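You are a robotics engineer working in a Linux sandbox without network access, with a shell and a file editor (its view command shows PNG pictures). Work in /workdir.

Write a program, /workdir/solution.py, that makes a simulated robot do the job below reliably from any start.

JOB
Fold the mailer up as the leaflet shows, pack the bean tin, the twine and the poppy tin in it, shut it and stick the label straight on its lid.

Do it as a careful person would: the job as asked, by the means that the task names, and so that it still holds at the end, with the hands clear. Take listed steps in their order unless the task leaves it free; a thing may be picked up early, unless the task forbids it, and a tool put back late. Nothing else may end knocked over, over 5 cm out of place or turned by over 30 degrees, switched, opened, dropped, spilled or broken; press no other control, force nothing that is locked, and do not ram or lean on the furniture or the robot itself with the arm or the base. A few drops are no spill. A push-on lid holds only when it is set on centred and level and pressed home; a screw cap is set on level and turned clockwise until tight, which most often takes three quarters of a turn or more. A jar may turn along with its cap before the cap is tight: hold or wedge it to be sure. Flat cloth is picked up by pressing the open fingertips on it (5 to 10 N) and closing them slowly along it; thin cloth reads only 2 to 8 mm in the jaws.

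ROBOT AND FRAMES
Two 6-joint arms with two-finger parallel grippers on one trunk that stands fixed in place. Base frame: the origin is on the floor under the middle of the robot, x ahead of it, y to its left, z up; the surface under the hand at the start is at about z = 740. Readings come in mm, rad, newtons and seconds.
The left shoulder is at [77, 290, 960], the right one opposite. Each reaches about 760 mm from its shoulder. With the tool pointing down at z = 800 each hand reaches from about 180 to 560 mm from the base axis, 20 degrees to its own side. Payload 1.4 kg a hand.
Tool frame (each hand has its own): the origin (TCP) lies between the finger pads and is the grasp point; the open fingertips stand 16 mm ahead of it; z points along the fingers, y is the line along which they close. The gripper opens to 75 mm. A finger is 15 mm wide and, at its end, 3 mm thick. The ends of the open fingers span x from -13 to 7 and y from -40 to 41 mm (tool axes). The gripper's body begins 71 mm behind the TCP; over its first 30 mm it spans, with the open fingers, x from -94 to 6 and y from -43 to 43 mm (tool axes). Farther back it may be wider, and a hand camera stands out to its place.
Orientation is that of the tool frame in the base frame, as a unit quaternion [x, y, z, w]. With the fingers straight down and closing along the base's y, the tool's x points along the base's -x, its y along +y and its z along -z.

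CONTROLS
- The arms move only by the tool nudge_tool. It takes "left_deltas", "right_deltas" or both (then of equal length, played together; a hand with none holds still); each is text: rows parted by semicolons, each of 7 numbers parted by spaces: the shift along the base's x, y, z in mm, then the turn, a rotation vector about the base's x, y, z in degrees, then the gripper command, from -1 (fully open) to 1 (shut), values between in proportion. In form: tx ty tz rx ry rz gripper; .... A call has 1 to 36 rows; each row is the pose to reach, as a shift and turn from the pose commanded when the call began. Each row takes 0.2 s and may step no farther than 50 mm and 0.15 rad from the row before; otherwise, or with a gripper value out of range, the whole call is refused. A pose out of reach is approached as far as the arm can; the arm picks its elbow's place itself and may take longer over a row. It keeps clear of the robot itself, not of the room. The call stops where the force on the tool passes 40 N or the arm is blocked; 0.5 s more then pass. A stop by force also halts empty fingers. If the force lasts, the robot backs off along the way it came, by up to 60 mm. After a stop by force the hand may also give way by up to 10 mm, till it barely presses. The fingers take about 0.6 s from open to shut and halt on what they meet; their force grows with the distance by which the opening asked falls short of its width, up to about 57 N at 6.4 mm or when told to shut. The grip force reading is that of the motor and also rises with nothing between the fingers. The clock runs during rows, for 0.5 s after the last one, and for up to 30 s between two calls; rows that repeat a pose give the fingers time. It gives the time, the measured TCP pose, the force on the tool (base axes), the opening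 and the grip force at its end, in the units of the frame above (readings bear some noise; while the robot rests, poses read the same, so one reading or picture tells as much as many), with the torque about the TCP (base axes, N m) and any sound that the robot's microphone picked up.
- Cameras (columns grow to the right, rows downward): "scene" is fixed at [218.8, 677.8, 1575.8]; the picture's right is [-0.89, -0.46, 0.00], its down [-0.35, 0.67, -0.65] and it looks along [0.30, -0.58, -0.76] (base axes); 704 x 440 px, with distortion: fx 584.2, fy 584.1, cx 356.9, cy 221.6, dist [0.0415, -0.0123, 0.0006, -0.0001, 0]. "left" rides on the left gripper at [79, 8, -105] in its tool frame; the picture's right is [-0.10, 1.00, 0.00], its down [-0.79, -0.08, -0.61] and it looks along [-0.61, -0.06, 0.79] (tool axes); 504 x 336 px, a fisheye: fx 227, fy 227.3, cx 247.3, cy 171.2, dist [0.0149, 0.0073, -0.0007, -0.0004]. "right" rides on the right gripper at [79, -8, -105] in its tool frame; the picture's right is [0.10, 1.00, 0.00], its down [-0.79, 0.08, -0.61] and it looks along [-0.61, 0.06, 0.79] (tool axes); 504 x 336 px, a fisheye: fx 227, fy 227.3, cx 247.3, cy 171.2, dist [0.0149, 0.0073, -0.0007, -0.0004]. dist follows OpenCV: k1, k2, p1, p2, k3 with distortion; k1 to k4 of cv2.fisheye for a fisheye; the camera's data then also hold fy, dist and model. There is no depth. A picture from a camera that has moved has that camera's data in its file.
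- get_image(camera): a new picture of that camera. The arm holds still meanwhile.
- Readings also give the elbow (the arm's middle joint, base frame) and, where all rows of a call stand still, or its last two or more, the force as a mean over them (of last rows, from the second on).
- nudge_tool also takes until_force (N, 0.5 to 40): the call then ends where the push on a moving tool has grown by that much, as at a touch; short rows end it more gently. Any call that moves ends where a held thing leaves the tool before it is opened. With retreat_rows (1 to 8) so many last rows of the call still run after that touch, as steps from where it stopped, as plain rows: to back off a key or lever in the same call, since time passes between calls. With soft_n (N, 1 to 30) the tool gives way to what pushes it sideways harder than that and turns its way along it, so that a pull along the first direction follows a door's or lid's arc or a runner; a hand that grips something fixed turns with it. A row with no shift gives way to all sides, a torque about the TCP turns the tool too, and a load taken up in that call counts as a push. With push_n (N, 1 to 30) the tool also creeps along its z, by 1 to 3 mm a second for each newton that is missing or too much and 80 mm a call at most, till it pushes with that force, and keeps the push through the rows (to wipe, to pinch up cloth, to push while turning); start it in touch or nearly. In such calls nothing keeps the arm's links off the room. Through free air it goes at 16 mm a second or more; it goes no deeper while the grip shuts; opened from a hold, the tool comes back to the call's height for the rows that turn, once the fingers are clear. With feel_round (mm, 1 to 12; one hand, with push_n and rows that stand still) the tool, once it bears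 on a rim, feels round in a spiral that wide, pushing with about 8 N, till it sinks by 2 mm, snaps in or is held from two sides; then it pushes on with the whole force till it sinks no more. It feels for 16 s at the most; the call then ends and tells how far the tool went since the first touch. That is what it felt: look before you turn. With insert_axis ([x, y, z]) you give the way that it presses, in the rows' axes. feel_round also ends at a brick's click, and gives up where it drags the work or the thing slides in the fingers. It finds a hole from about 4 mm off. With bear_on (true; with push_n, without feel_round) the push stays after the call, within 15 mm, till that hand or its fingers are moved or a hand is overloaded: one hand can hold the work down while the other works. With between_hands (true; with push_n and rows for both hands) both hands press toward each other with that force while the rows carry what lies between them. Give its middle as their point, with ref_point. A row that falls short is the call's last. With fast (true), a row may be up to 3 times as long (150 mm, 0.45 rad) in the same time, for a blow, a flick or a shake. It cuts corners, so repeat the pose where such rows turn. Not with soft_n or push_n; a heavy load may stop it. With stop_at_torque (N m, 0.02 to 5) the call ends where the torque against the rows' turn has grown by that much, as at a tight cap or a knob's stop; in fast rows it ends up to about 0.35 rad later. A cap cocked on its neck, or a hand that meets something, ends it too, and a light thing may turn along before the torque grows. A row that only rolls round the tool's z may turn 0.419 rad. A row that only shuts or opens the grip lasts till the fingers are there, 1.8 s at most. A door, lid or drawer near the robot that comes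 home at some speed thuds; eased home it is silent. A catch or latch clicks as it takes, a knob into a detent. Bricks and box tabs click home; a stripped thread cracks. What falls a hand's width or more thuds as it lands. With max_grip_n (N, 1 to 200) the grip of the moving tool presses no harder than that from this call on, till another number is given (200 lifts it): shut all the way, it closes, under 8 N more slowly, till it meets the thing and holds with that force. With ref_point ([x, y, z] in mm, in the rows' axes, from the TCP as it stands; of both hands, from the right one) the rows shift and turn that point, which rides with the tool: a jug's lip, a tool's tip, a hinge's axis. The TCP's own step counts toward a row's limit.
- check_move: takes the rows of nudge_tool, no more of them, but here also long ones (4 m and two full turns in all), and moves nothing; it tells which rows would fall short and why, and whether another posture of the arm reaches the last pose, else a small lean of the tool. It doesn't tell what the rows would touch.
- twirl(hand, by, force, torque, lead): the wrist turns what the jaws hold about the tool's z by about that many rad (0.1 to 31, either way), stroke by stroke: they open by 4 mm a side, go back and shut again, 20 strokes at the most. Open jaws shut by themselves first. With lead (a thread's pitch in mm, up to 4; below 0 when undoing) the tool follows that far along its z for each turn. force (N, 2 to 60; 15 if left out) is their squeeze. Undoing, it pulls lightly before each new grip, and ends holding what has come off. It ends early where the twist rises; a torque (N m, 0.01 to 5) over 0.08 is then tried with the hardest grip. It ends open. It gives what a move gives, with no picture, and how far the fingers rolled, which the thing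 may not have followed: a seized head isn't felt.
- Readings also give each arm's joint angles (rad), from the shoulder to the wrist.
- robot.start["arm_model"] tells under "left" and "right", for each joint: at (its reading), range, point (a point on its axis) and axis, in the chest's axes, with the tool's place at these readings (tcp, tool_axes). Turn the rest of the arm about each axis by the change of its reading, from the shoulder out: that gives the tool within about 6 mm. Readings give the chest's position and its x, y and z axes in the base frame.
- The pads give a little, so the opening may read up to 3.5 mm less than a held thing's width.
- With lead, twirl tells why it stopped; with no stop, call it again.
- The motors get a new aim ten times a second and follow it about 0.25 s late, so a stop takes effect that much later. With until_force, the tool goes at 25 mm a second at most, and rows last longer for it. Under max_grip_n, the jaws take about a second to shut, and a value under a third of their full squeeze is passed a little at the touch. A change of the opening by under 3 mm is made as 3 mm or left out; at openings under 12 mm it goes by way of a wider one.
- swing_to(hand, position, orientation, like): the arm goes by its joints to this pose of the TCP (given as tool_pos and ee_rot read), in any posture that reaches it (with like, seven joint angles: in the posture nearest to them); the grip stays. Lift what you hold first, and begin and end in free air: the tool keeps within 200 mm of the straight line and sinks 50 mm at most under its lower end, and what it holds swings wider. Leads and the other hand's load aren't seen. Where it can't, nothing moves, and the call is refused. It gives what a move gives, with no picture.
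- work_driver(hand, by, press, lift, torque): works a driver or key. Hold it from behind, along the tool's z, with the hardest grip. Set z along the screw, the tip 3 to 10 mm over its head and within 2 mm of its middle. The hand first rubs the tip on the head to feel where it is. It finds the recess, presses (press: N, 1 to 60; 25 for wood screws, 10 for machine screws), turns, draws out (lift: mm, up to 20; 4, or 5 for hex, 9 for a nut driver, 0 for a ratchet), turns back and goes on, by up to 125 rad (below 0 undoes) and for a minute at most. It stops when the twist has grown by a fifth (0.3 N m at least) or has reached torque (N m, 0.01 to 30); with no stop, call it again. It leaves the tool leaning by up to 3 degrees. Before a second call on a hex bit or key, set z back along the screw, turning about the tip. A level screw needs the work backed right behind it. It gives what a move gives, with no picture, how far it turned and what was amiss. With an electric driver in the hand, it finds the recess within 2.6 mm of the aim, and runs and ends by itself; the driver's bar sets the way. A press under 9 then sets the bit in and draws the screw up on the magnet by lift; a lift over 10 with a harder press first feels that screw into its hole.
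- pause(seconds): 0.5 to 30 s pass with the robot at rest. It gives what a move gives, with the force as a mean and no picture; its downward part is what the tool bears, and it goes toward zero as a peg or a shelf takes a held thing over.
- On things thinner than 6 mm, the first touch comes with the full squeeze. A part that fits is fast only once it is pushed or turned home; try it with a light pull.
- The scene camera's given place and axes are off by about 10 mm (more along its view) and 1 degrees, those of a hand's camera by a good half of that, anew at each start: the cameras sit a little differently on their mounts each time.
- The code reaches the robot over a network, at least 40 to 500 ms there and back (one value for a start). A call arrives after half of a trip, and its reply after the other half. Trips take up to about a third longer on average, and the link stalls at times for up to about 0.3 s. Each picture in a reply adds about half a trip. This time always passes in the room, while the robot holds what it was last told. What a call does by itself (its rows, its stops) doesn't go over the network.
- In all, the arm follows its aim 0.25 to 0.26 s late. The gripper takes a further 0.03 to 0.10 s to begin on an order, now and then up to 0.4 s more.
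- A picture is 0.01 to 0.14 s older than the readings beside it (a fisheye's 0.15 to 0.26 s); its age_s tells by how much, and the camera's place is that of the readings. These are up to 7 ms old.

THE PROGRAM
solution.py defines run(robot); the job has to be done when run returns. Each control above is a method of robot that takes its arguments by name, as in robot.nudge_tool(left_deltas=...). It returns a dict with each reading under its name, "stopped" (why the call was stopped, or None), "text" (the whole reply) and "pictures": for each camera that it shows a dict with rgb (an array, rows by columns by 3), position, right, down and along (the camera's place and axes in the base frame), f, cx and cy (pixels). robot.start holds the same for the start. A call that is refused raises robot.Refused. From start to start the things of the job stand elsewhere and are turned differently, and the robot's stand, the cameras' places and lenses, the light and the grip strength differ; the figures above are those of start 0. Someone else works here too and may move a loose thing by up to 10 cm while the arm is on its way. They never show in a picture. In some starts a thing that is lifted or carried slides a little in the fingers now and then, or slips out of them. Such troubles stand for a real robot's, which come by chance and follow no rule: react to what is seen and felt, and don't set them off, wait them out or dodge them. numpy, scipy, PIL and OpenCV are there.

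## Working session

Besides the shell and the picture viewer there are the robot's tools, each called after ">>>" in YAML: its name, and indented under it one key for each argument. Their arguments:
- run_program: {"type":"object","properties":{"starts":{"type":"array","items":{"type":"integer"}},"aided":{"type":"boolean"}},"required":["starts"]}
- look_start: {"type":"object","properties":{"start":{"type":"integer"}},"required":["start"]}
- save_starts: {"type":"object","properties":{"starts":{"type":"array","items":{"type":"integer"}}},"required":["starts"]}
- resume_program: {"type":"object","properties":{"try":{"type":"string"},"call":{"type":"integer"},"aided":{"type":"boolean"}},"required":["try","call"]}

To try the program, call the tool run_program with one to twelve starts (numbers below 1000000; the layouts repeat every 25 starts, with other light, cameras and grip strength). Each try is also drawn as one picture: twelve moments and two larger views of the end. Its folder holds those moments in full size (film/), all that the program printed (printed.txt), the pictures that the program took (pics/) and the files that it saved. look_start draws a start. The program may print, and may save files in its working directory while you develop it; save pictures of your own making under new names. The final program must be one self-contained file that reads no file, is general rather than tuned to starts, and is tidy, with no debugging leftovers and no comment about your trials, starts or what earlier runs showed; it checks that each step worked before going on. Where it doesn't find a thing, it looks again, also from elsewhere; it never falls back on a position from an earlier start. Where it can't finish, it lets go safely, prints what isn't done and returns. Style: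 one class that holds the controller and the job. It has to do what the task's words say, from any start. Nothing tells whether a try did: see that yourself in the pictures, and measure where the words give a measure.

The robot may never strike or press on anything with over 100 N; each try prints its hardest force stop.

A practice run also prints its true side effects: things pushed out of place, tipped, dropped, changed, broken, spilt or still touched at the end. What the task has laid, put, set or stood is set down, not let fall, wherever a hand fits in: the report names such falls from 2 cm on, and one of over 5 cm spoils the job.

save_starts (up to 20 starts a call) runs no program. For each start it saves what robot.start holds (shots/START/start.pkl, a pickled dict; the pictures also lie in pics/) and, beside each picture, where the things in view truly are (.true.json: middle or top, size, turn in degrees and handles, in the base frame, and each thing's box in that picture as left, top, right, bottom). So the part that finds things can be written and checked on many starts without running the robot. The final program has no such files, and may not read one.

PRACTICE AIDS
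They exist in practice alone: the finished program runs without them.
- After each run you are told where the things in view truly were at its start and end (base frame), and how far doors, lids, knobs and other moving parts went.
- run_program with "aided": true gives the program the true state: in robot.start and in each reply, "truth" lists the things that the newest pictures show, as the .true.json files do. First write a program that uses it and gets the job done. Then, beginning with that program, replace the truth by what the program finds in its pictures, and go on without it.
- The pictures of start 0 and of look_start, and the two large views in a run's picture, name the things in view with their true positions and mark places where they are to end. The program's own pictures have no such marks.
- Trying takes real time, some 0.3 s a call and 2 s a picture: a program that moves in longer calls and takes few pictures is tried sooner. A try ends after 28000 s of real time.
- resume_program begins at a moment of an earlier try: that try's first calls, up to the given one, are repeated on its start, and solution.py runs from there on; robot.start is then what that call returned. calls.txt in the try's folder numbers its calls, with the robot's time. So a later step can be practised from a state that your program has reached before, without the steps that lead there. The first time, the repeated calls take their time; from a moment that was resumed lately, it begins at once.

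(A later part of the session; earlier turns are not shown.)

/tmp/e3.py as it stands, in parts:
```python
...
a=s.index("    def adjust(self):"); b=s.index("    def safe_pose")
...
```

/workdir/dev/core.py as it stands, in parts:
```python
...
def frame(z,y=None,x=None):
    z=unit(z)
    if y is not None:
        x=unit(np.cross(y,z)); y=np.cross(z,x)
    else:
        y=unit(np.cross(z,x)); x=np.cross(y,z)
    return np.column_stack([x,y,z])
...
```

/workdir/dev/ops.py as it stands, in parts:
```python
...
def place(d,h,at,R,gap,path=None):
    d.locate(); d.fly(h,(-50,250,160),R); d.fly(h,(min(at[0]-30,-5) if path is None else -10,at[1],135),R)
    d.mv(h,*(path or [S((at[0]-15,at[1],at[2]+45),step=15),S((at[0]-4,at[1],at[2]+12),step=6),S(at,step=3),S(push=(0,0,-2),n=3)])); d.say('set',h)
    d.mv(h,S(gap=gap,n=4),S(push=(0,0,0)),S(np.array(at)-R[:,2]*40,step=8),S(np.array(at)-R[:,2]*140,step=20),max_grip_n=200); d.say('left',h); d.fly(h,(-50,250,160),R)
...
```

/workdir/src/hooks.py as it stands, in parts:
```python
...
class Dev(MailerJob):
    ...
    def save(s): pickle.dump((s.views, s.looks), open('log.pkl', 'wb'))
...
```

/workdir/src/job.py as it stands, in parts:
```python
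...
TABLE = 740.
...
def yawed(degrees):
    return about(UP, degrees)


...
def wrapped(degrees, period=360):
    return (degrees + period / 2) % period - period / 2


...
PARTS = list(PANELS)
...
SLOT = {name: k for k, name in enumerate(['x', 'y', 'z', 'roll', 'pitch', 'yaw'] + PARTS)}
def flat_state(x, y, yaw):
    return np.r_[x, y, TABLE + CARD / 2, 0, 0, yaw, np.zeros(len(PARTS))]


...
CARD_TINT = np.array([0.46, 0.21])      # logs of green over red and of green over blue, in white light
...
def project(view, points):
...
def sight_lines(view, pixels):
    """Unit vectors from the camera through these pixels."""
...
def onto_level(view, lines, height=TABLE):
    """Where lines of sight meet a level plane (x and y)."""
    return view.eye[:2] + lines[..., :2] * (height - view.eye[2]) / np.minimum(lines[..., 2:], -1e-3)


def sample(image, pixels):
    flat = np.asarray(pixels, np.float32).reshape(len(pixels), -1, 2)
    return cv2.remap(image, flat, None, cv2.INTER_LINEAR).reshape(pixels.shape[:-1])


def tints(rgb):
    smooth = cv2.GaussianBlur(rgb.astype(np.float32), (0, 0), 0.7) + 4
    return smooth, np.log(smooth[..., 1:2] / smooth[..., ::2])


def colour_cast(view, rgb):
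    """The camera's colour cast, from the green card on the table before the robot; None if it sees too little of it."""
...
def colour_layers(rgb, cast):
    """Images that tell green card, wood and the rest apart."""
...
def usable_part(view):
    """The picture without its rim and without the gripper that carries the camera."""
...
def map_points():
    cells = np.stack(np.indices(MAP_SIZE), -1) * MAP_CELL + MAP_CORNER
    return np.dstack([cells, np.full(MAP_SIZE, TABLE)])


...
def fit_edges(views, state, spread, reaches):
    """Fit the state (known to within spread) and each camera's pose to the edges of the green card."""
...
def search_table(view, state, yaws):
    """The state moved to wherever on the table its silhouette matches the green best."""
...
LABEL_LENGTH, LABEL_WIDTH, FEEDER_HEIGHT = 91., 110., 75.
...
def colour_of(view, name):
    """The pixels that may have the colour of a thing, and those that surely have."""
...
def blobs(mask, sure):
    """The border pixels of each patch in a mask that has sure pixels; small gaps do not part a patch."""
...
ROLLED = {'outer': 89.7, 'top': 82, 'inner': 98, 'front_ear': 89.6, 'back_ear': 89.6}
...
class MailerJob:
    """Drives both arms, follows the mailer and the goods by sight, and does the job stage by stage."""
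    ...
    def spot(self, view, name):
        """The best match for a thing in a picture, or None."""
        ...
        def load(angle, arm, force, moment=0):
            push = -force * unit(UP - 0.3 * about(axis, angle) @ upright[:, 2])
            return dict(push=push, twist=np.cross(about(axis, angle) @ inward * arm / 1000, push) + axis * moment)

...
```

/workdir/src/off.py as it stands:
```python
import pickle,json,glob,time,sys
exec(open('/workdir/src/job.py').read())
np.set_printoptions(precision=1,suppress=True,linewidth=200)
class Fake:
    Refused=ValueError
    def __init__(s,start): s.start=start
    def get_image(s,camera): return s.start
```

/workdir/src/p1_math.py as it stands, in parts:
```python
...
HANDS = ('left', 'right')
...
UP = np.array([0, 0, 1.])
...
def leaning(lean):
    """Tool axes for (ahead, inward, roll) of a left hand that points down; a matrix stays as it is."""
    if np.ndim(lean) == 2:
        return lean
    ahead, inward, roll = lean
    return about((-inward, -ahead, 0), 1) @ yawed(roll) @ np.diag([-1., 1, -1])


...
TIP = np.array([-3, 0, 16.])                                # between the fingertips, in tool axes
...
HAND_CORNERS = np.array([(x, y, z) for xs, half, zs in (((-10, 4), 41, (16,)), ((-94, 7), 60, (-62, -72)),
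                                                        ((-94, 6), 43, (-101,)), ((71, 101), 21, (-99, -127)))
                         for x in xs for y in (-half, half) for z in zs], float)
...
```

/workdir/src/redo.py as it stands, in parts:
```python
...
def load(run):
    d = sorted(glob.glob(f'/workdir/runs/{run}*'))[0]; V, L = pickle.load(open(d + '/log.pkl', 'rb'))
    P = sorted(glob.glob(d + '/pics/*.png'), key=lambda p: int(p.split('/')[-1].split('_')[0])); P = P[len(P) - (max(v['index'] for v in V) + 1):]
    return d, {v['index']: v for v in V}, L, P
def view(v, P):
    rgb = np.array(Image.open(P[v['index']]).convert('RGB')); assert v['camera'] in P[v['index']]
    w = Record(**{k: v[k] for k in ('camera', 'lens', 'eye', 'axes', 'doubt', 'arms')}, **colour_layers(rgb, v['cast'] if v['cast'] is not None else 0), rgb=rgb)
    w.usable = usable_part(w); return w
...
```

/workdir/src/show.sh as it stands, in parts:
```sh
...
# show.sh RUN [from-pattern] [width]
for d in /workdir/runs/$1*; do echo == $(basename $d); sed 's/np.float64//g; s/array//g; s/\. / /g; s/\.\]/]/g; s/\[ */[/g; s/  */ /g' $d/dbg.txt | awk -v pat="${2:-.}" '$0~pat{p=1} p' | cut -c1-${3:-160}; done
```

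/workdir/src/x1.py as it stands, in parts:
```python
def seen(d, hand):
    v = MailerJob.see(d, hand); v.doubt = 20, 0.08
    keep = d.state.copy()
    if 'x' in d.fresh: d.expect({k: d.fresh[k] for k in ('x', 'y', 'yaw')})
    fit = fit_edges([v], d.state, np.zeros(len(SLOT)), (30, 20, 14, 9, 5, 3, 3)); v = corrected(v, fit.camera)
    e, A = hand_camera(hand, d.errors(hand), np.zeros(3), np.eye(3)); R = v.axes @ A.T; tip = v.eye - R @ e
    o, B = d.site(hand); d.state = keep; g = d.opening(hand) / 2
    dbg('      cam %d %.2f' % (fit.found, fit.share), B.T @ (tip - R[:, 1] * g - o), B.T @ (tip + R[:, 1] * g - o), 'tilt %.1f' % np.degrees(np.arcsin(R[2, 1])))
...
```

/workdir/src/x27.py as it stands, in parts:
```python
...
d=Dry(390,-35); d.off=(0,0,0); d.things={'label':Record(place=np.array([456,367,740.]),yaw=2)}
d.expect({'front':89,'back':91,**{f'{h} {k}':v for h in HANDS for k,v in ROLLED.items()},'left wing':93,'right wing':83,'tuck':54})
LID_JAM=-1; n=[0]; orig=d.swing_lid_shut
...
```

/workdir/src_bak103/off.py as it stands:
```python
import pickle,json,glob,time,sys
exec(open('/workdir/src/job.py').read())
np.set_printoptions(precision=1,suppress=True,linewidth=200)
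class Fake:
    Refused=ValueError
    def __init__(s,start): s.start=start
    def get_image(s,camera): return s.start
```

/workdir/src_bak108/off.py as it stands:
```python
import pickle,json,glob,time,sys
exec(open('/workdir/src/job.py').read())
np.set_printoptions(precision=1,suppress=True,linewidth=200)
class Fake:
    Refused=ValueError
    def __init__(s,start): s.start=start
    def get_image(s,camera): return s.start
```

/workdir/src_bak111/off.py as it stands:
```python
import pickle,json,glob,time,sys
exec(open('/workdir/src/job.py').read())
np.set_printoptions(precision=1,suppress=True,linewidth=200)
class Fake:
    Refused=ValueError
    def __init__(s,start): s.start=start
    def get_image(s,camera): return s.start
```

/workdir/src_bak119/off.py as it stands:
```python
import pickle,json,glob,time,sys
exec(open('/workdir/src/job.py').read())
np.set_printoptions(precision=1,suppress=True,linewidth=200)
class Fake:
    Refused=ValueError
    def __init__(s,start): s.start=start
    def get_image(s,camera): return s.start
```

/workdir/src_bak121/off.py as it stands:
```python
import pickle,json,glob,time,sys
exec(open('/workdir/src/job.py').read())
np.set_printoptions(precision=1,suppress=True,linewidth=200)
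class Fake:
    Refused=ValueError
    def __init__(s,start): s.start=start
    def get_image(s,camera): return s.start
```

View /tmp/a.png

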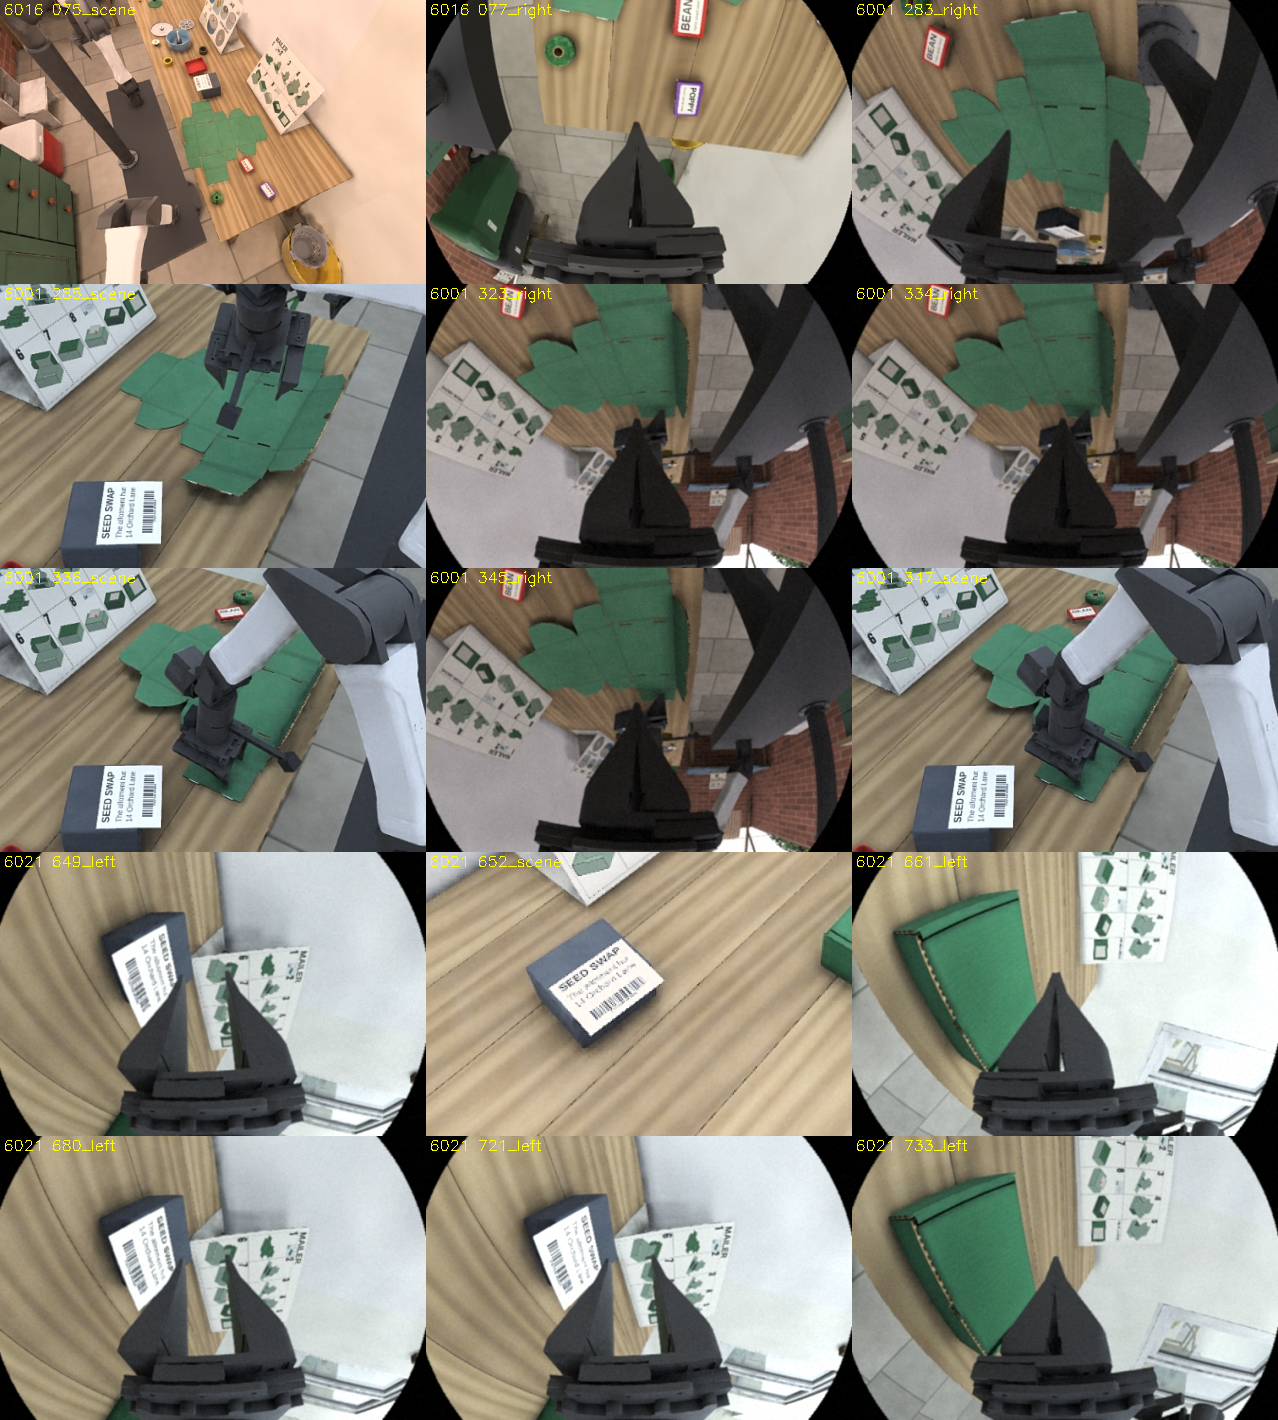

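```bash
cd /workdir/runs; echo BACK; for f in 10[3-9]*/dbg.txt 11*/dbg.txt 121*/dbg.txt; do awk -v f=${f%/*} '/LOOK.*back=.*base=/{a=$0} /MARK raise_front_wall/{p=1} p&&/LOOK/{n++; if(n<=4&&!done) b=b" || "$6" "$7" "$8" "$9} /MARK raise_back_wall/{done=1} END{sub(/.*back=/,"",a); sub(/\| *$/,"",a); if(a) print f, a, b}' $f; done | sed 's/| off://g; s/  */ /g; s/_start/ /' | cut -c1-120; echo LABEL; grep -h "spot label left" 10[3-9]*/dbg.txt 11*/dbg.txt 121*/dbg.txt | sed 's/np.float64//g; s/array//g; s/  */ /g' | cut -c1-100; echo SWINGS; for f in 10[3-9]*/dbg.txt 11*/dbg.txt 121*/dbg.txt; do awk -v f=${f%/*} '/swing_lid_shut/{p=1} p&&/LOOK.*lid=.*tuck=/{b=b" || "$6" "$7} END{if(b) printf "%s%s; ", f, b}' $f; done | sed 's/_start/ /g'
```

```text
BACK
103 12 15 base=15 x-3 || back=19 y+2 || back=90 lid=-1 
103 13 17 base=17 x-2 || back=20 x+3 || back=91 lid=-6 
103 14 20 base=0 || back=24 | || back=89 lid=-2 
103 15 14 base=15 x-4 || back=17 x+2 || back=88 lid=2 
103 16 17 base=17 x-3 || back=19 | || back=88 lid=-3 
103 17 15 base=15 x-2 || back=16 | || back=89 lid=-3 
103 57 14 base=14 x-4 || back=16 | || back=89 lid=-3 
103 60 16 base=0 || back=18 | || back=89 lid=-3 
108 10 16 base=1 || back=17 | || back=86 lid=-1 
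108 14 19 base=19 x-4 || back=22 y-2 || back=90 lid=-1 
108 15 17 base=17 || back=20 | || back=89 lid=-0 
108 3 17 base=17 x-3 || back=19 y-2 || back=88 lid=-1 
108 37 14 base=14 x-4 || back=20 y+2 || back=90 lid=-0 
108 39 16 base=15 x-2 || back=16 back-3 || back=88 lid=-2 
108 40 16 base=16 || back=17 | || back=88 lid=-2 
108 6 21 base=22 x-5 || back=20 | || back=89 lid=0 
112 3009 16 base=15 y+3 
112 4006 0 base=-0 x+2 
112 4010 15 base=15 x-2 
113 4006 1 base=0 x+3 
114 4006 17 base=17 x-2 
115 4006 17 base=17 
116 4006 16 base=16 
117 4006 15 base=14 
118 4006 15 base=15 
121 0 15 base=15 x-2 || back=16 back-3 || back=89 lid=-1 
121 1011 15 base=14 x-3 || back=16 y-2 || back=88 lid=-2 
121 1017 17 base=17 x-3 || back=19 | || back=88 lid=-3 
121 1018 14 base=14 x-2 || back=16 y-4 || back=88 lid=-2 
121 1019 14 base=15 || back=17 y-1 || back=89 lid=-3 
121 1021 14 base=15 || back=16 y-2 || back=90 lid=-2 
121 5003 16 base=17 x-2 y+1 || back=18 | || back=89 lid=-4 
121 5024 15 base=15 x-3 || back=17 y-2 || back=92 lid=-2 
LABEL
665 spot label left (([576.9, 306.9]), -22, (1.4)) err (([2.1, 1. ]), -1)
68 spot label left (([498.8, 218.3]), 3, (2.4)) err (([-4. , 1.4]), -1)
70 spot label left (([539.6, 280.6]), -3, (4.3)) err (([-49.3, 6.1]), -1)
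72 spot label left (([556.3, 265.2]), -3, (4.9)) err (([-32.6, -9.3]), -1)
74 spot label left None err None
635 spot label left (([440.7, 330. ]), -9, (1.5)) err (([-0.5, -1.9]), -1)
596 spot label left (([507. , 425.1]), 17, (5.9)) err (([-6. , 1.9]), -1)
74 spot label left (([501.8, 385.5]), 14, (8.5)) err (([-7.1, 14.9]), 0)
76 spot label left (([507.7, 370.2]), 13, (1.4)) err (([-1.1, -0.3]), -1)
626 spot label left (([507.8, 370.4]), 14, (1.5)) err (([-2.3, 0.1]), 0)
633 spot label left (([500.9, 373.7]), 13, (6.1)) err (([-9.2, 3.4]), -1)
574 spot label left (([570.1, 416.3]), 10, (6.9)) err (([-5.5, 3.1]), 0)
635 spot label left (([587.3, 415.9]), 10, (4.1)) err (([7.1, 5.9]), 0)
68 spot label left (([497.6, 219.1]), 3, (2.5)) err (([-3.8, 0.8]), -1)
733 spot label left (([495.3, 220.2]), 3, (2.4)) err (([-5. , -0.9]), -1)
740 spot label left (([495.7, 221.5]), 3, (5.4)) err (([-4.7, 0.4]), -1)
68 spot label left (([572.2, 270.1]), -2, (2.3)) err (([-14. , -0.7]), 0)
661 spot label left (([581.9, 267.4]), -1, (2.3)) err (([449.4, 346.3]), 1)
668 spot label left (([580. , 272.9]), -3, (8.1)) err (([447.5, 351.7]), -1)
659 spot label left (([437.5, 302.3]), 19, (3.9)) err (([-6.4, -3.5]), -2)
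694 spot label left (([496.4, 229.2]), 3, (7.5)) err (([-4.3, 6.9]), -1)
751 spot label left (([579.8, 279.3]), -3, (8.1)) err (([435.6, 373.6]), -1)
605 spot label left (([590.1, 299.5]), 11, (5.7)) err (([-7.7, -1.2]), -1)
648 spot label left (([595.9, 406.8]), -26, (3.0)) err (([2.2, 3.7]), 1)
629 spot label left (([480.9, 456.8]), 12, (4.3)) err (([-5.6, -0.3]), -2)
647 spot label left (([508.7, 420.1]), 16, (4.4)) err (([-5.4, -0.9]), -2)
635 spot label left (([598.8, 306.1]), -9, (4.1)) err (([-7.8, 0.6]), -3)
658 spot label left (([472.7, 394.6]), -35, (1.5)) err (([0.6, 5. ]), 1)
68 spot label left (([431.2, 374.1]), -32, (3.6)) err (([-6.2, -0.5]), 0)
70 spot label left (([441.6, 376.7]), -31, (4.1)) err (([4.3, 2.1]), 1)
72 spot label left (([439. , 379.7]), -34, (3.7)) err (([1.6, 5.1]), -2)
610 spot label left (([430.1, 374.2]), -31, (3.8)) err (([-6. , -1.2]), 1)
612 spot label left (([440.5, 375.2]), -31, (4.3)) err (([ 4.4, -0.2]), 1)
614 spot label left (([433.9, 380. ]), -34, (4.0)) err (([-2.2, 4.6]), -2)
629 spot label left (([435.6, 374.7]), -32, (1.5)) err (([-0.5, -0.7]), 0)
SWINGS
103 13 || lid=88 tuck=89; 103 16 || lid=88 tuck=89; 103 17 || lid=87 tuck=89; 103 57 || lid=87 tuck=89; 103 60 || lid=87 tuck=92; 108 10 || lid=86 tuck=85; 108 14 || lid=87 tuck=93; 108 15 || lid=86 tuck=91; 108 37 || lid=88 tuck=88; 108 39 || lid=88 tuck=91; 108 40 || lid=87 tuck=90; 108 6 || lid=88 tuck=91; 121 0 || lid=88 tuck=89; 121 1011 || lid=87 tuck=92; 121 1017 || lid=88 tuck=89; 121 1018 || lid=11 tuck=88; 121 1021 || lid=87 tuck=90; 121 5003 || lid=86 tuck=91; 121 5024 || lid=88 tuck=90; 
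```

```bash
cd /workdir/src; sed -n 1,92p p2_vision.py; sed -n 310,336p p2_vision.py; head -22 p1_math.py | grep import; grep -n "WALL_X\b.*=" p1_math.py | head -3
```

```text
# ---------------------------------------------------------------- pictures

CARD_TINT = np.array([0.46, 0.21])      # logs of green over red and of green over blue, in white light
MAP_CORNER, MAP_CELL, MAP_SIZE = np.array([60., -620]), 4., (225, 320)


def project(view, points):
    lens = view.lens
    x, y, z = np.moveaxis((np.asarray(points, float) - view.eye) @ view.axes, -1, 0)
    k = lens['dist']
    if lens['model'] == 'fisheye':
        radius = np.hypot(x, y) + 1e-9
        angle = np.arctan2(radius, z)
        scale = angle * np.polyval([*k[3::-1], 1], angle ** 2) / radius
    else:
        z = np.maximum(z, 1e-6)
        scale = np.polyval([k[1], k[0], 1], np.minimum((x * x + y * y) / z ** 2, 2)) / z
    return np.stack([lens['cx'] + lens['f'] * x * scale, lens['cy'] + lens['fy'] * y * scale], -1)


def sight_lines(view, pixels):
    """Unit vectors from the camera through these pixels."""
    lens = view.lens
    x, y = (pixels[..., 0] - lens['cx']) / lens['f'], (pixels[..., 1] - lens['cy']) / lens['fy']
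    fisheye = lens['model'] == 'fisheye'
    terms = [*lens['dist'][3 if fisheye else 1::-1], 1]
    seen = radius = np.hypot(x, y) + 1e-9
    for _ in range(5):
        radius = seen / np.polyval(terms, radius ** 2)
    angle = radius if fisheye else np.arctan(radius)
    return np.stack([x * np.sin(angle) / seen, y * np.sin(angle) / seen, np.cos(angle)], -1) @ view.axes.T


def onto_level(view, lines, height=TABLE):
    """Where lines of sight meet a level plane (x and y)."""
    return view.eye[:2] + lines[..., :2] * (height - view.eye[2]) / np.minimum(lines[..., 2:], -1e-3)


def sample(image, pixels):
    flat = np.asarray(pixels, np.float32).reshape(len(pixels), -1, 2)
    return cv2.remap(image, flat, None, cv2.INTER_LINEAR).reshape(pixels.shape[:-1])


def tints(rgb):
    smooth = cv2.GaussianBlur(rgb.astype(np.float32), (0, 0), 0.7) + 4
    return smooth, np.log(smooth[..., 1:2] / smooth[..., ::2])


def colour_cast(view, rgb):
    """The camera's colour cast, from the green card on the table before the robot; None if it sees too little of it."""
    smooth, tint = tints(rgb)
    pixels = project(view, map_points()[30:160, 80:250])
    bright, over_red, over_blue = (sample(layer, pixels) for layer in (smooth[..., 1], tint[..., 0], tint[..., 1]))
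    card = (over_red > 0.28) & (over_blue > 0) & (bright > 60)
    return np.median([over_red[card], over_blue[card]], axis=1) - CARD_TINT if card.sum() > 1500 else None


def colour_layers(rgb, cast):
    """Images that tell green card, wood and the rest apart."""
    smooth, tint = tints(rgb)
    over_red, over_blue = np.moveaxis(tint - cast, -1, 0).astype(np.float32)
    bright = smooth[..., 1]
    green = (over_red > 0.22) & (over_blue > 0.07) & (bright > 22)
    wood = (over_red < -0.05) & (over_red > -0.35) & (over_blue > 0.11) & (over_blue < 0.6) & (bright > 35)
    return dict(over_red=over_red, over_blue=over_blue, bright=bright, green=green, wood=wood,
                excess=bright * (1 - np.exp(-over_red)))


def usable_part(view):
    """The picture without its rim and without the gripper that carries the camera."""
    blind = np.pad(np.zeros(np.subtract(view.green.shape, 2), bool), 1, constant_values=True)
    if view.camera != 'scene':
        dark = np.uint8((view.bright < 105) & ~view.green & ~view.wood)
        dark = cv2.connectedComponents(cv2.morphologyEx(dark, cv2.MORPH_OPEN, np.ones((5, 5), np.uint8)))[1]
        own = np.unique(dark[-8, [20, dark.shape[1] // 2, -20]])
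        blind |= np.isin(dark, own[own > 0])
    return np.float32(cv2.dilate(np.uint8(blind), np.ones((9, 9), np.uint8)) == 0)


def map_points():
    cells = np.stack(np.indices(MAP_SIZE), -1) * MAP_CELL + MAP_CORNER
    return np.dstack([cells, np.full(MAP_SIZE, TABLE)])


def drawn(outlines):
    """A map of the table with these outlines filled in."""
    image = np.zeros(MAP_SIZE, np.uint8)
    for outline in outlines:
        cells = (np.asarray(outline)[:, :2] - MAP_CORNER) / MAP_CELL
        cv2.fillPoly(image, [np.round(cells[:, ::-1] * 16).clip(-3e4, 3e4).astype(np.int32)], 1, shift=4)
    return image



def colour_of(view, name):
    """The pixels that may have the colour of a thing, and those that surely have."""
    red, blue = view.over_red, view.over_blue
    if name == 'bean tin':
        by_poppy_tin = cv2.dilate(np.uint8(colour_of(view, 'poppy tin')[1]), np.ones((15, 15), np.uint8))
        strength = -(red + 0.6 * blue) / 0.13 * (blue > -0.12) * (by_poppy_tin == 0)
    elif name == 'poppy tin':
        strength = -blue / 0.1 * (red < -0.02)
    elif name == 'twine':
        strength = red / 0.18 * (blue > 0.12)
    else:
        strength = 2. * ((np.abs(red) < 0.1) & (np.abs(blue) < 0.1) & (view.bright > 140) | (view.bright > 240))
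    strength = strength * (view.bright > 18) * ((view.usable > 0) | (strength > 3))
    return strength > 1, strength > 1.9


def blobs(mask, sure):
    """The border pixels of each patch in a mask that has sure pixels; small gaps do not part a patch."""
    mask, square = np.uint8(mask), np.ones((3, 3), np.uint8)
    patches = cv2.connectedComponents(cv2.dilate(mask, square))[1]
    rows, columns = np.nonzero(mask - cv2.erode(mask, square))
    borders = [np.c_[columns, rows][patches[rows, columns] == k]
               for k in np.flatnonzero(np.bincount(patches[sure]) > 15)]
    return [border.astype(float) for border in borders if len(border) > 35]

import re
from contextlib import suppress
from types import SimpleNamespace as Record
import cv2
import numpy as np
from scipy.spatial.transform import Rotation
from scipy.stats import theilslopes
224:WALL_X, WALL_Y = 61.3, 98.9
```

```bash
cd /workdir/src; cat > x28.py <<'E'
exec(open('/workdir/src/off.py').read())
from PIL import Image
from scipy.optimize import least_squares
def raw(run,n,cast=None):
    j=json.load(open(f'/workdir/runs/{run}/pics/{n}.json')); rgb=np.array(Image.open(f'/workdir/runs/{run}/pics/{n}.png').convert('RGB'))
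    l,_,r=np.linalg.svd(np.column_stack([j[k] for k in('right','down','along')]))
    v=Record(camera=n.split('_')[1],lens={k:j.get(k) for k in('model','dist','f','fy','cx','cy')},eye=np.array(j['position'],float),axes=l@r,doubt=(15,0.05),arms=np.zeros((1,4)),rgb=rgb)
    if cast is None: cast=colour_cast(v,rgb)
    v.cast=cast; vars(v).update(colour_layers(rgb,0 if cast is None else cast)); v.usable=usable_part(v); return v
def names(run): return [p.split('/')[-1][:-4] for p in sorted(glob.glob(f'/workdir/runs/{run}/pics/*.png'),key=lambda p:int(p.split('/')[-1].split('_')[0]))]
def first_cast(run,cam):
    for n in [n for n in names(run) if cam in n][1:]:
        c=raw(run,n).cast
        if c is not None: return c
if __name__=='__main__':
    run='122_start6001'; c=first_cast(run,'right')
    for n,front in (('264_right',18),('283_right',18),('292_right',18),('303_right',18),('323_right',66),('334_right',66),('345_right',66),('354_right',66),('392_right',66)):
        if n not in names(run): continue
        v=raw(run,n,c); out=[]
        for b0 in (2,10,18):
            st=flat_state(375,-45,0); st[SLOT['front']]=front; st[SLOT['back']]=b0; st[SLOT['right inner']]=18
            st=search_table(v,st,range(-12,13,3)); sp=np.r_[12,12,.7,.6,.6,4,.3,np.full(len(PARTS)-1,1.)]; sp[[SLOT['back'],SLOT['front'],SLOT['right inner']]]=10
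            if n<'290': sp[SLOT['base']]=10
            f=fit_edges([v],st,sp,(20,14,9,5,3,3)); out.append('%.2f back %.0f base %.0f lid %.0f x %.0f y %.0f yaw %.0f'%(f.share,*f.state[[SLOT['back'],SLOT['base'],SLOT['lid'],0,1,5]]))
        print(n,' | '.join(out))
    run='122_start6016'; v=raw(run,'075_scene',first_cast(run,'scene')); print(v.cast)
    im=v.rgb.copy()//2; im[v.wood,0]=255; im[v.green,1]=255; Image.fromarray(np.hstack([v.rgb,im])).save('/tmp/a.png')
E
python3 x28.py
```

```text
283_right 0.86 back 11 base 11 lid 0 x 375 y -50 yaw 3 | 0.88 back 11 base 11 lid 0 x 370 y -48 yaw 3 | 0.86 back 11 base 11 lid 0 x 375 y -50 yaw 3
292_right 0.88 back 9 base -0 lid -0 x 367 y -44 yaw 4 | 0.88 back 9 base -0 lid -0 x 365 y -49 yaw 3 | 0.88 back 9 base -0 lid -0 x 364 y -54 yaw 3
303_right 0.45 back 8 base -0 lid 0 x 407 y -19 yaw 5 | 0.62 back 13 base 0 lid 0 x 382 y -40 yaw 4 | 0.41 back 17 base 0 lid -0 x 386 y -33 yaw -0
323_right 0.93 back 9 base -0 lid -0 x 370 y -51 yaw 4 | 0.94 back 9 base -0 lid -0 x 370 y -61 yaw 4 | 0.94 back 9 base -0 lid -0 x 369 y -64 yaw 3
334_right 0.93 back 9 base -0 lid 0 x 371 y -53 yaw 4 | 0.94 back 9 base -0 lid 0 x 371 y -61 yaw 4 | 0.93 back 9 base -0 lid -0 x 369 y -66 yaw 3
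345_right 0.93 back 8 base -0 lid 0 x 370 y -51 yaw 4 | 0.92 back 9 base -0 lid 0 x 371 y -61 yaw 4 | 0.92 back 9 base -0 lid -0 x 370 y -64 yaw 3
354_right 0.82 back -1 base -0 lid 0 x 373 y -56 yaw 3 | 0.81 back -0 base 0 lid 0 x 375 y -57 yaw 2 | 0.82 back 2 base 0 lid 0 x 392 y -55 yaw 0
392_right 0.92 back 9 base -0 lid -0 x 384 y -51 yaw 6 | 0.92 back 9 base -0 lid -0 x 383 y -56 yaw 5 | 0.91 back 9 base -0 lid -0 x 384 y -66 yaw 5
None
```

View /tmp/a.png

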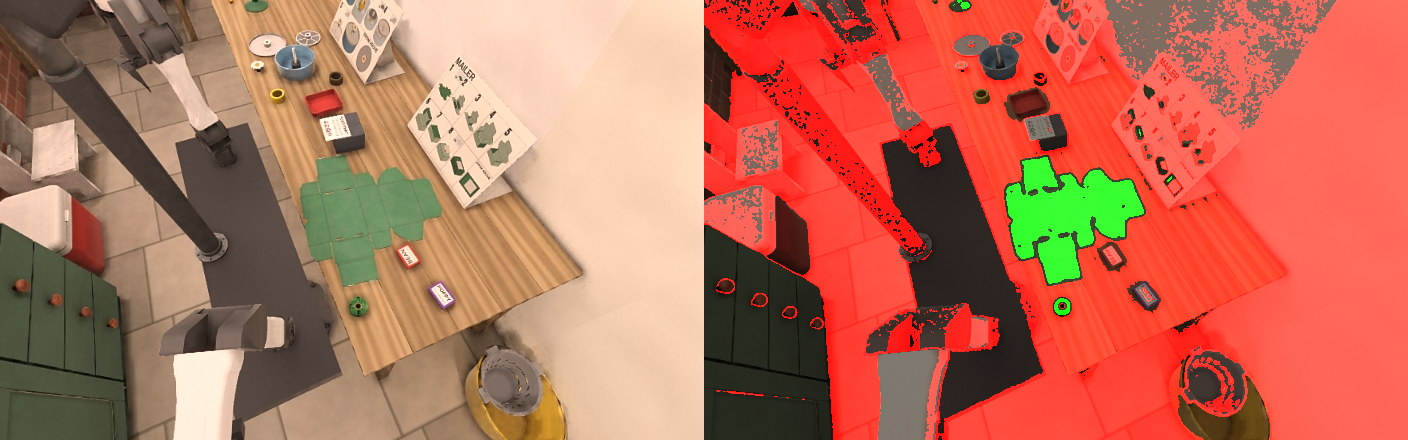

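```bash
cd /workdir/src; cat > x29.py <<'E'
src=open('x28.py').read(); exec(src[:src.index("if __name__")])
def cast2(view, rgb):
    smooth, tint = tints(rgb)
    pixels = project(view, map_points()[30:160, 80:250])
    bright, over_red, over_blue = (sample(layer, pixels) for layer in (smooth[..., 1], tint[..., 0], tint[..., 1]))
    if not (bright > 60).any(): return None,0,0
    w=np.percentile(over_red[bright > 60], 25)
    card = (over_red > min(0.28, w + 0.5)) & (over_blue > 0) & (bright > 60)
    return (np.median([over_red[card], over_blue[card]], axis=1) - CARD_TINT if card.sum() > 1500 else None),w,card.sum()
np.set_printoptions(precision=2)
W=[]
for d in sorted(glob.glob('/workdir/runs/1[012]*')):
    run=d.split('/')[-1]
    if int(run[:3])<109 or not glob.glob(d+'/pics/*.png'): continue
    N=names(run)
    for cam in('scene','right','left'):
        n=[n for n in N if cam in n and not n.startswith('000')]
        if not n: continue
        v=raw(run,n[0]); c,w,k=cast2(v,v.rgb); W.append(w)
        if (c is None)!=(v.cast is None) or (c is not None and np.abs(c-v.cast).max()>0.01) or c is None: print(run,n[0],v.cast,c,round(w,2),k)
print(len(W),np.percentile(W,[0,5,50,95,100]))
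E
python3 x29.py
cat > x30.py <<'E'
src=open('x28.py').read(); exec(src[:src.index("if __name__")])
from scipy.spatial import cKDTree
def fit_label(view, label, sz=6):
    mask, sure = colour_of(view, 'label'); frame=yawed(label.yaw)
    rows, cols = np.nonzero(mask)
    p = (onto_level(view, sight_lines(view, np.c_[cols, rows]), TABLE + FEEDER_HEIGHT) - label.place[:2]) @ frame[:2,:2]
    keep=np.zeros_like(mask); near=np.all(np.abs(p)<(LABEL_LENGTH/2+25,LABEL_WIDTH/2+25),1); keep[rows[near],cols[near]]=1
    B=blobs(keep,keep)
    if not B: return None
    b=max(B,key=len); hull=np.zeros(mask.shape,np.uint8); cv2.fillConvexPoly(hull,cv2.convexHull(np.int32(b)),1)
    b=b[(cv2.erode(hull,np.ones((3,3),np.uint8))==0)[np.int32(b[:,1]),np.int32(b[:,0])]]
    b=b[sample(cv2.erode(view.usable,np.ones((7,7),np.uint8)),b[:,None])[:,0]>0.5]
    lines=sight_lines(view,b)
    def res(v):
        q=(onto_level(view,lines,TABLE+FEEDER_HEIGHT+v[2])-label.place[:2])@frame[:2,:2]-v[:2]; q=q@yawed(v[3])[:2,:2]
        return np.r_[(np.abs(q)-(LABEL_LENGTH/2,LABEL_WIDTH/2)).max(1)+0.5, v*[.2,.2,12/sz,.5]]
    r=least_squares(res,np.zeros(4),loss='cauchy',f_scale=1.5); view.b=b
    return r.x,len(b),np.mean(np.abs(r.fun[:-4])<1.5)
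if __name__=='__main__':
  ims=[]
  for d in sorted(glob.glob('/workdir/runs/10[38]*')+glob.glob('/workdir/runs/121*')):
    run=d.split('/')[-1]
    try: V,L=pickle.load(open(d+'/log.pkl','rb'))
    except Exception: continue
    P=names(run); P=P[len(P)-(max(v['index'] for v in V)+1):]
    for i,v in enumerate(V):
        if v['camera']=='left' and v['call']>500 and V[i-1]['call']<v['call']-1 and (i+1==len(V) or V[i+1]['call']>v['call']+1) and v['eye'][2]<1040 and v['eye'][1]>130:
            w=raw(run,P[v['index']],v['cast']); w.eye,w.axes=v['eye'],v['axes']; t=V[0]['things'].get('label')
            T=[u['things']['label'] for u in V[:i] if u['camera']=='scene' and 'label' in u['things']][-1]
            lab=Record(place=T[0],yaw=wrapped(T[1]+90,180)); print(run,v['call'],lab.place[:2].round(),round(lab.yaw),fit_label(w,lab,6),fit_label(w,lab,0.1)[0])
E
python3 x30.py 2>&1 | sed 's/np.float64//g; s/array//g; s/  */ /g' | cut -c1-140
```

```text
122_start6016 007_scene None [-0.2   0.16] -0.3 7803
189 [-0.3  -0.17 -0.11  0.01  0.45]
103_start13 665 [575. 306.] -22 (([-2. , 2.6, 3.7, -0.2]), 265, (1.0)) [ 0.6 1.8 0. -0.2]
103_start16 635 [441. 332.] -8 (([-2.1, -3.4, 2.7, -0.4]), 162, (0.9876543209876543)) [-0.1 -1.8 0. -0.5]
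103_start17 596 [513. 423.] 18 (([-1.6, 0. , -0. , -0.4]), 22, (1.0)) [-1.6 0. -0. -0.4]
103_start57 633 [510. 370.] 14 (([-3.8, 0. , -0. , -0.9]), 53, (1.0)) [-3.8 0. -0. -0.9]
103_start60 574 [576. 413.] 11 (([-0.6, 0. , -0. , -2.1]), 24, (1.0)) [-0.6 0. -0. -2.1]
108_start10 635 [580. 410.] 11 (([-2.8, 7.9, 10. , 0.3]), 171, (1.0)) [3.2 3.6 0. 0.1]
108_start14 740 [500. 221.] 4 (([-0.5, 0. , -0. , -0.7]), 18, (1.0)) [-0.5 0. -0. -0.7]
Traceback (most recent call last):
 File "/workdir/src/x30.py", line 30, in <module>
 lab=Record(place=T[0],yaw=wrapped(T[1]+90,180)); print(run,v['call'],lab.place[:2].round(),round(lab.yaw),fit_label(w,lab,6),fit_label(w,la
 ~~~~~~~~~~~~~~~~~~~~^^^
TypeError: 'NoneType' object is not subscriptable
```

```bash
cd /workdir/src; python3 - <<'E'
s=open('x30.py').read()
s=s.replace("mask, sure = colour_of(view, 'label')","mask, sure = colour_of(Record(**{**vars(view),'usable':view.usable*0+1}), 'label')")
s=s.replace("    b=b[sample(cv2.erode(view.usable,np.ones((7,7),np.uint8)),b[:,None])[:,0]>0.5]\n","")
s=s.replace("fit_label(w,lab,0.1)[0])","(fit_label(w,lab,0.1) or [0])[0])")
s+='''
  for run in sorted(p.split('/')[-1] for p in glob.glob('/workdir/runs/122*')):
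    N=names(run); c=first_cast(run,'left'); num=lambda n:int(n.split('_')[0])
    for i,n in enumerate(N[:-1]):
        if 'left' in n and num(n)>600 and num(N[i-1])<num(n)-1 and num(N[i+1])>num(n)+1:
            w=raw(run,n,c); seen=MailerJob.spot(Record(table=Record(near=200,far=800)),Record(**{**vars(w),'usable':w.usable*0+1}),'label')
            if seen is None or w.eye[2]>1060: continue
            r=fit_label(w,seen,30)
            if r is None: continue
            F=yawed(seen.yaw+r[0][3]); mid=seen.place+yawed(seen.yaw)@np.r_[r[0][:2],0]+(75+r[0][2])*UP
            B=np.column_stack([[.10*-1,1,0],[-.79,-.08,-.61],[-.61,-.06,.79]]); l,_,rr=np.linalg.svd(B); T=w.axes@(l@rr).T; tip=w.eye-T@[79,8,-105]+T@TIP
            print(run,n,'tip in label frame',(F.T@(tip-mid)).round(),'axis',(F.T@T[:,2]).round(2),'%d %.2f'%r[1:])
'''
open('x30.py','w').write(s)
E
python3 x30.py 2>&1 | sed 's/np.float64//g; s/array//g; s/  */ /g' | cut -c1-140; grep -n "^TIP\|^FULL_GAP" p1_math.py
```

```text
103_start13 665 [575. 306.] -22 (([-2. , 2.6, 3.7, -0.2]), 265, (1.0)) [ 0.6 1.8 0. -0.2]
103_start16 635 [441. 332.] -8 (([-1. , -2.3, 1.2, -0.5]), 228, (1.0)) [-0.2 -2. 0. -0.5]
103_start17 596 [513. 423.] 18 (([-2.5, 3.2, 2.5, -0.2]), 273, (0.8754578754578755)) [-0.9 1.8 0. 0.1]
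103_start57 633 [510. 370.] 14 (([-3.3, 2.1, -0.4, -0.5]), 245, (0.7918367346938775)) [-3.6 2.3 -0. -0.6]
103_start60 574 [576. 413.] 11 (([-2.1, 1.7, 2.8, -0.5]), 265, (0.7886792452830189)) [-0.5 0.4 0. -0.2]
108_start10 635 [580. 410.] 11 (([-2.5, 7.8, 9.6, 0.4]), 198, (0.9595959595959596)) [ 3.1 3.6 0. -0.1]
108_start14 740 [500. 221.] 4 (([-1.7, 2.1, 2.6, -0.2]), 259, (0.9420849420849421)) [ 0.2 0.4 0. -0.1]
108_start15 668 [132. -79.] -60 None 0
108_start37 659 [444. 306.] 21 (([-5.4, 1.7, 1.5, -0.6]), 273, (0.9963369963369964)) [-4.4 0.8 0. -0.6]
108_start39 694 [501. 222.] 4 (([-1.8, 2.8, 3.5, -0.1]), 262, (0.7519083969465649)) [ 0.5 1.7 0. -0.2]
108_start40 751 [144. -94.] -54 None 0
108_start6 605 [598. 301.] 12 (([-5.5, 1.5, 2.8, 0.2]), 253, (0.9130434782608695)) [-3.3 -0.1 0. 0.3]
121_start0 648 [594. 403.] -26 (([-2.2, -2.3, 2.9, 0.2]), 188, (1.0)) [ 0.1 -0.7 0. 0.2]
121_start1011 629 [486. 457.] 14 (([-5.6, 4.6, 4.6, -0.4]), 257, (0.914396887159533)) [-2.3 1.8 0. -0.5]
121_start1017 647 [514. 421.] 17 (([-4.3, 3.7, 3.3, 0. ]), 265, (0.9735849056603774)) [-1.8 1.8 0. 0.1]
121_start1021 635 [607. 306.] -7 (([-4.7, 2. , 1. , 0.3]), 273, (0.9853479853479854)) [-3.9 1.2 0. 0.3]
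121_start5003 658 [472. 390.] -36 (([-7.2, 2.6, 4.8, 0.7]), 259, (1.0)) [-3.9 4.9 0. 0.9]
121_start5024 629 [436. 375.] -32 (([-2.7, -1.5, 2.5, -0.4]), 232, (0.9870689655172413)) [-0.6 -0.9 0. -0.4]
122_start6000 726_left tip in label frame [-40. 35. 94.] axis [ 0.9 0.1 -0.4] 243 0.65
122_start6003 683_left tip in label frame [-29. 44. 95.] axis [ 0.9 0. -0.5] 154 0.95
122_start6004 713_left tip in label frame [-40. 26. 108.] axis [ 0.9 0.1 -0.5] 174 0.89
122_start6007 632_left tip in label frame [-45. 45. 103.] axis [ 0.9 0. -0.5] 268 0.76
122_start6011 655_left tip in label frame [-38. 41. 122.] axis [ 0.9 0. -0.5] 262 0.78
122_start6018 701_left tip in label frame [-49. 44. 118.] axis [ 0.9 0. -0.5] 260 0.70
122_start6019 751_left tip in label frame [-40. 43. 102.] axis [ 0.9 0. -0.5] 268 0.84
122_start6021 649_left tip in label frame [-39. 35. 113.] axis [ 0.9 0. -0.5] 261 0.73
122_start6021 680_left tip in label frame [-37. 31. 114.] axis [ 0.9 0. -0.5] 286 0.86
122_start6021 716_left tip in label frame [-34. 22. 113.] axis [ 0.9 0.1 -0.5] 263 0.89
122_start6021 721_left tip in label frame [-36. 31. 115.] axis [ 0.9 0. -0.5] 272 0.89
122_start6023 787_left tip in label frame [-50. 40. 119.] axis [ 0.9 0. -0.4] 278 0.75
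122_start6024 672_left tip in label frame [-38. 38. 103.] axis [ 0.9 0. -0.5] 224 0.95
85:TIP = np.array([-3, 0, 16.])                                # between the fingertips, in tool axes
86:FULL_GAP = 75.
```

```bash
cd /workdir/runs; grep -h "LOOK.*wing=.* lid=" 10[3-9]*/dbg.txt 11*/dbg.txt 121*/dbg.txt | sed -E 's/.*([LR]wing=[-0-9]+) lid[^|]*\| off:(.*wing[-+][0-9]+)?.*/\1\2/' | tr '\n' ';'; echo; grep -h "fold_wing . .*op [0-9] " 10[3-9]*/dbg.txt 121*/dbg.txt | sed -E 's/.*op ([0-9]+).*/\1/' | sort | uniq -c | tr '\n' ';'; cd ../src; cat > x31.py <<'E'
src=open('x28.py').read(); exec(src[:src.index("if __name__")])
for z,lean in ((38,65),(16,65),(16,58),(20,60)):
    T=leaning((30,lean,0)); print(z,lean,(np.array([274,62,z])+(HAND_CORNERS-TIP)@T.T)[:,2].round())
run='122_start6019'; c=first_cast(run,'left'); c2=first_cast(run,'right')
for n,cc in (('622_left',c),('617_left',c),('618_right',c2)):
  v=raw(run,n,cc)
  for w0 in (30,50,70,93):
    st=flat_state(390,-35,0)
    for k,a in {'front':89,'back':91,**{f'{h} {k}':a for h in HANDS for k,a in ROLLED.items()},'left wing':93,'right wing':w0}.items(): st[SLOT[k]]=a
    sp=np.r_[12,12,.7,.6,.6,4,.3,np.full(len(PARTS)-1,1.)]; sp[SLOT['right wing']]=15; sp[SLOT['lid']]=4
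    v.doubt=(15,.05); f=fit_edges([v],st,sp,(20,14,9,5,3,3)); print(n,w0,'%.2f %d wing %.0f'%(f.share,f.found,f.state[SLOT['right wing']]),end=' | ')
  print()
E
python3 x31.py; grep -n "HAND_CORNERS =" -A4 p1_math.py; grep -n "'wing'" p1_math.py
```

```text
Rwing=90 Rwing-3;Lwing=96 Lwing+3;Rwing=91 Rwing+3;Lwing=90 Lwing-4;Rwing=79;Lwing=92;Rwing=84 Rwing+4;Lwing=89 Lwing-3;Rwing=89;Lwing=92;Lwing=89 Lwing-4;Rwing=87;Lwing=90;Rwing=85 Rwing+5;Lwing=89 Lwing-3;Rwing=96 Rwing+17;Lwing=90 Lwing-3;Rwing=94;Lwing=89 Lwing-3;Rwing=92;Lwing=94;Rwing=96 Rwing+3;Lwing=92;Rwing=95;Lwing=89 Lwing-4;Rwing=88 Rwing+6;Lwing=91;Rwing=96 Rwing+4;Lwing=93;Rwing=94;Lwing=94;Rwing=83 Rwing+8;Lwing=94;Rwing=97 Rwing+5;Lwing=93;Rwing=98 Rwing+4;Lwing=96 Lwing+3;Rwing=96 Rwing+4;
      6 6;     21 7;      5 8;38 65 [ 76.   5.  71.  -0. 151. 154.  47.  50. 110. 114.   7.  10. 148.  74. 108.  34.  63.  72.  27.  36.  51.  60.  15.  24.]
16 65 [ 54. -17.  49. -22. 129. 132.  25.  28.  88.  92. -15. -12. 126.  52.  86.  12.  41.  50.   5.  14.  29.  38.  -7.   2.]
16 58 [ 52. -14.  46. -20. 135. 139.  38.  42.  93.  97.  -4.   0. 138.  68.  96.  26.  50.  62.  16.  28.  38.  49.   4.  15.]
20 60 [ 57. -11.  51. -17. 137. 141.  38.  42.  96. 100.  -3.   1. 138.  68.  97.  26.  52.  63.  17.  28.  39.  50.   5.  16.]
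622_left 30 0.89 301 wing 35 | 622_left 50 0.89 303 wing 35 | 622_left 70 0.84 278 wing 68 | 622_left 93 0.85 277 wing 91 | 
617_left 30 0.87 320 wing 37 | 617_left 50 0.89 325 wing 37 | 617_left 70 0.84 310 wing 55 | 617_left 93 0.86 307 wing 89 | 
618_right 30 0.81 270 wing 26 | 618_right 50 0.80 262 wing 53 | 618_right 70 0.81 265 wing 77 | 618_right 93 0.84 271 wing 111 | 
87:HAND_CORNERS = np.array([(x, y, z) for xs, half, zs in (((-10, 4), 41, (16,)), ((-94, 7), 60, (-62, -72)),
88-                                                        ((-94, 6), 43, (-101,)), ((71, 101), 21, (-99, -127)))
89-                         for x in xs for y in (-half, half) for z in zs], float)
90-TRUNK_FRONT, TRUNK_TOP = 176, 872
91-
252:        'wing': ('lid', 87.2, [(137, 87.2), (143, 110), (160, 132.5), (187, 150.6), (223, 150.6), (245, 87.2)]),
```

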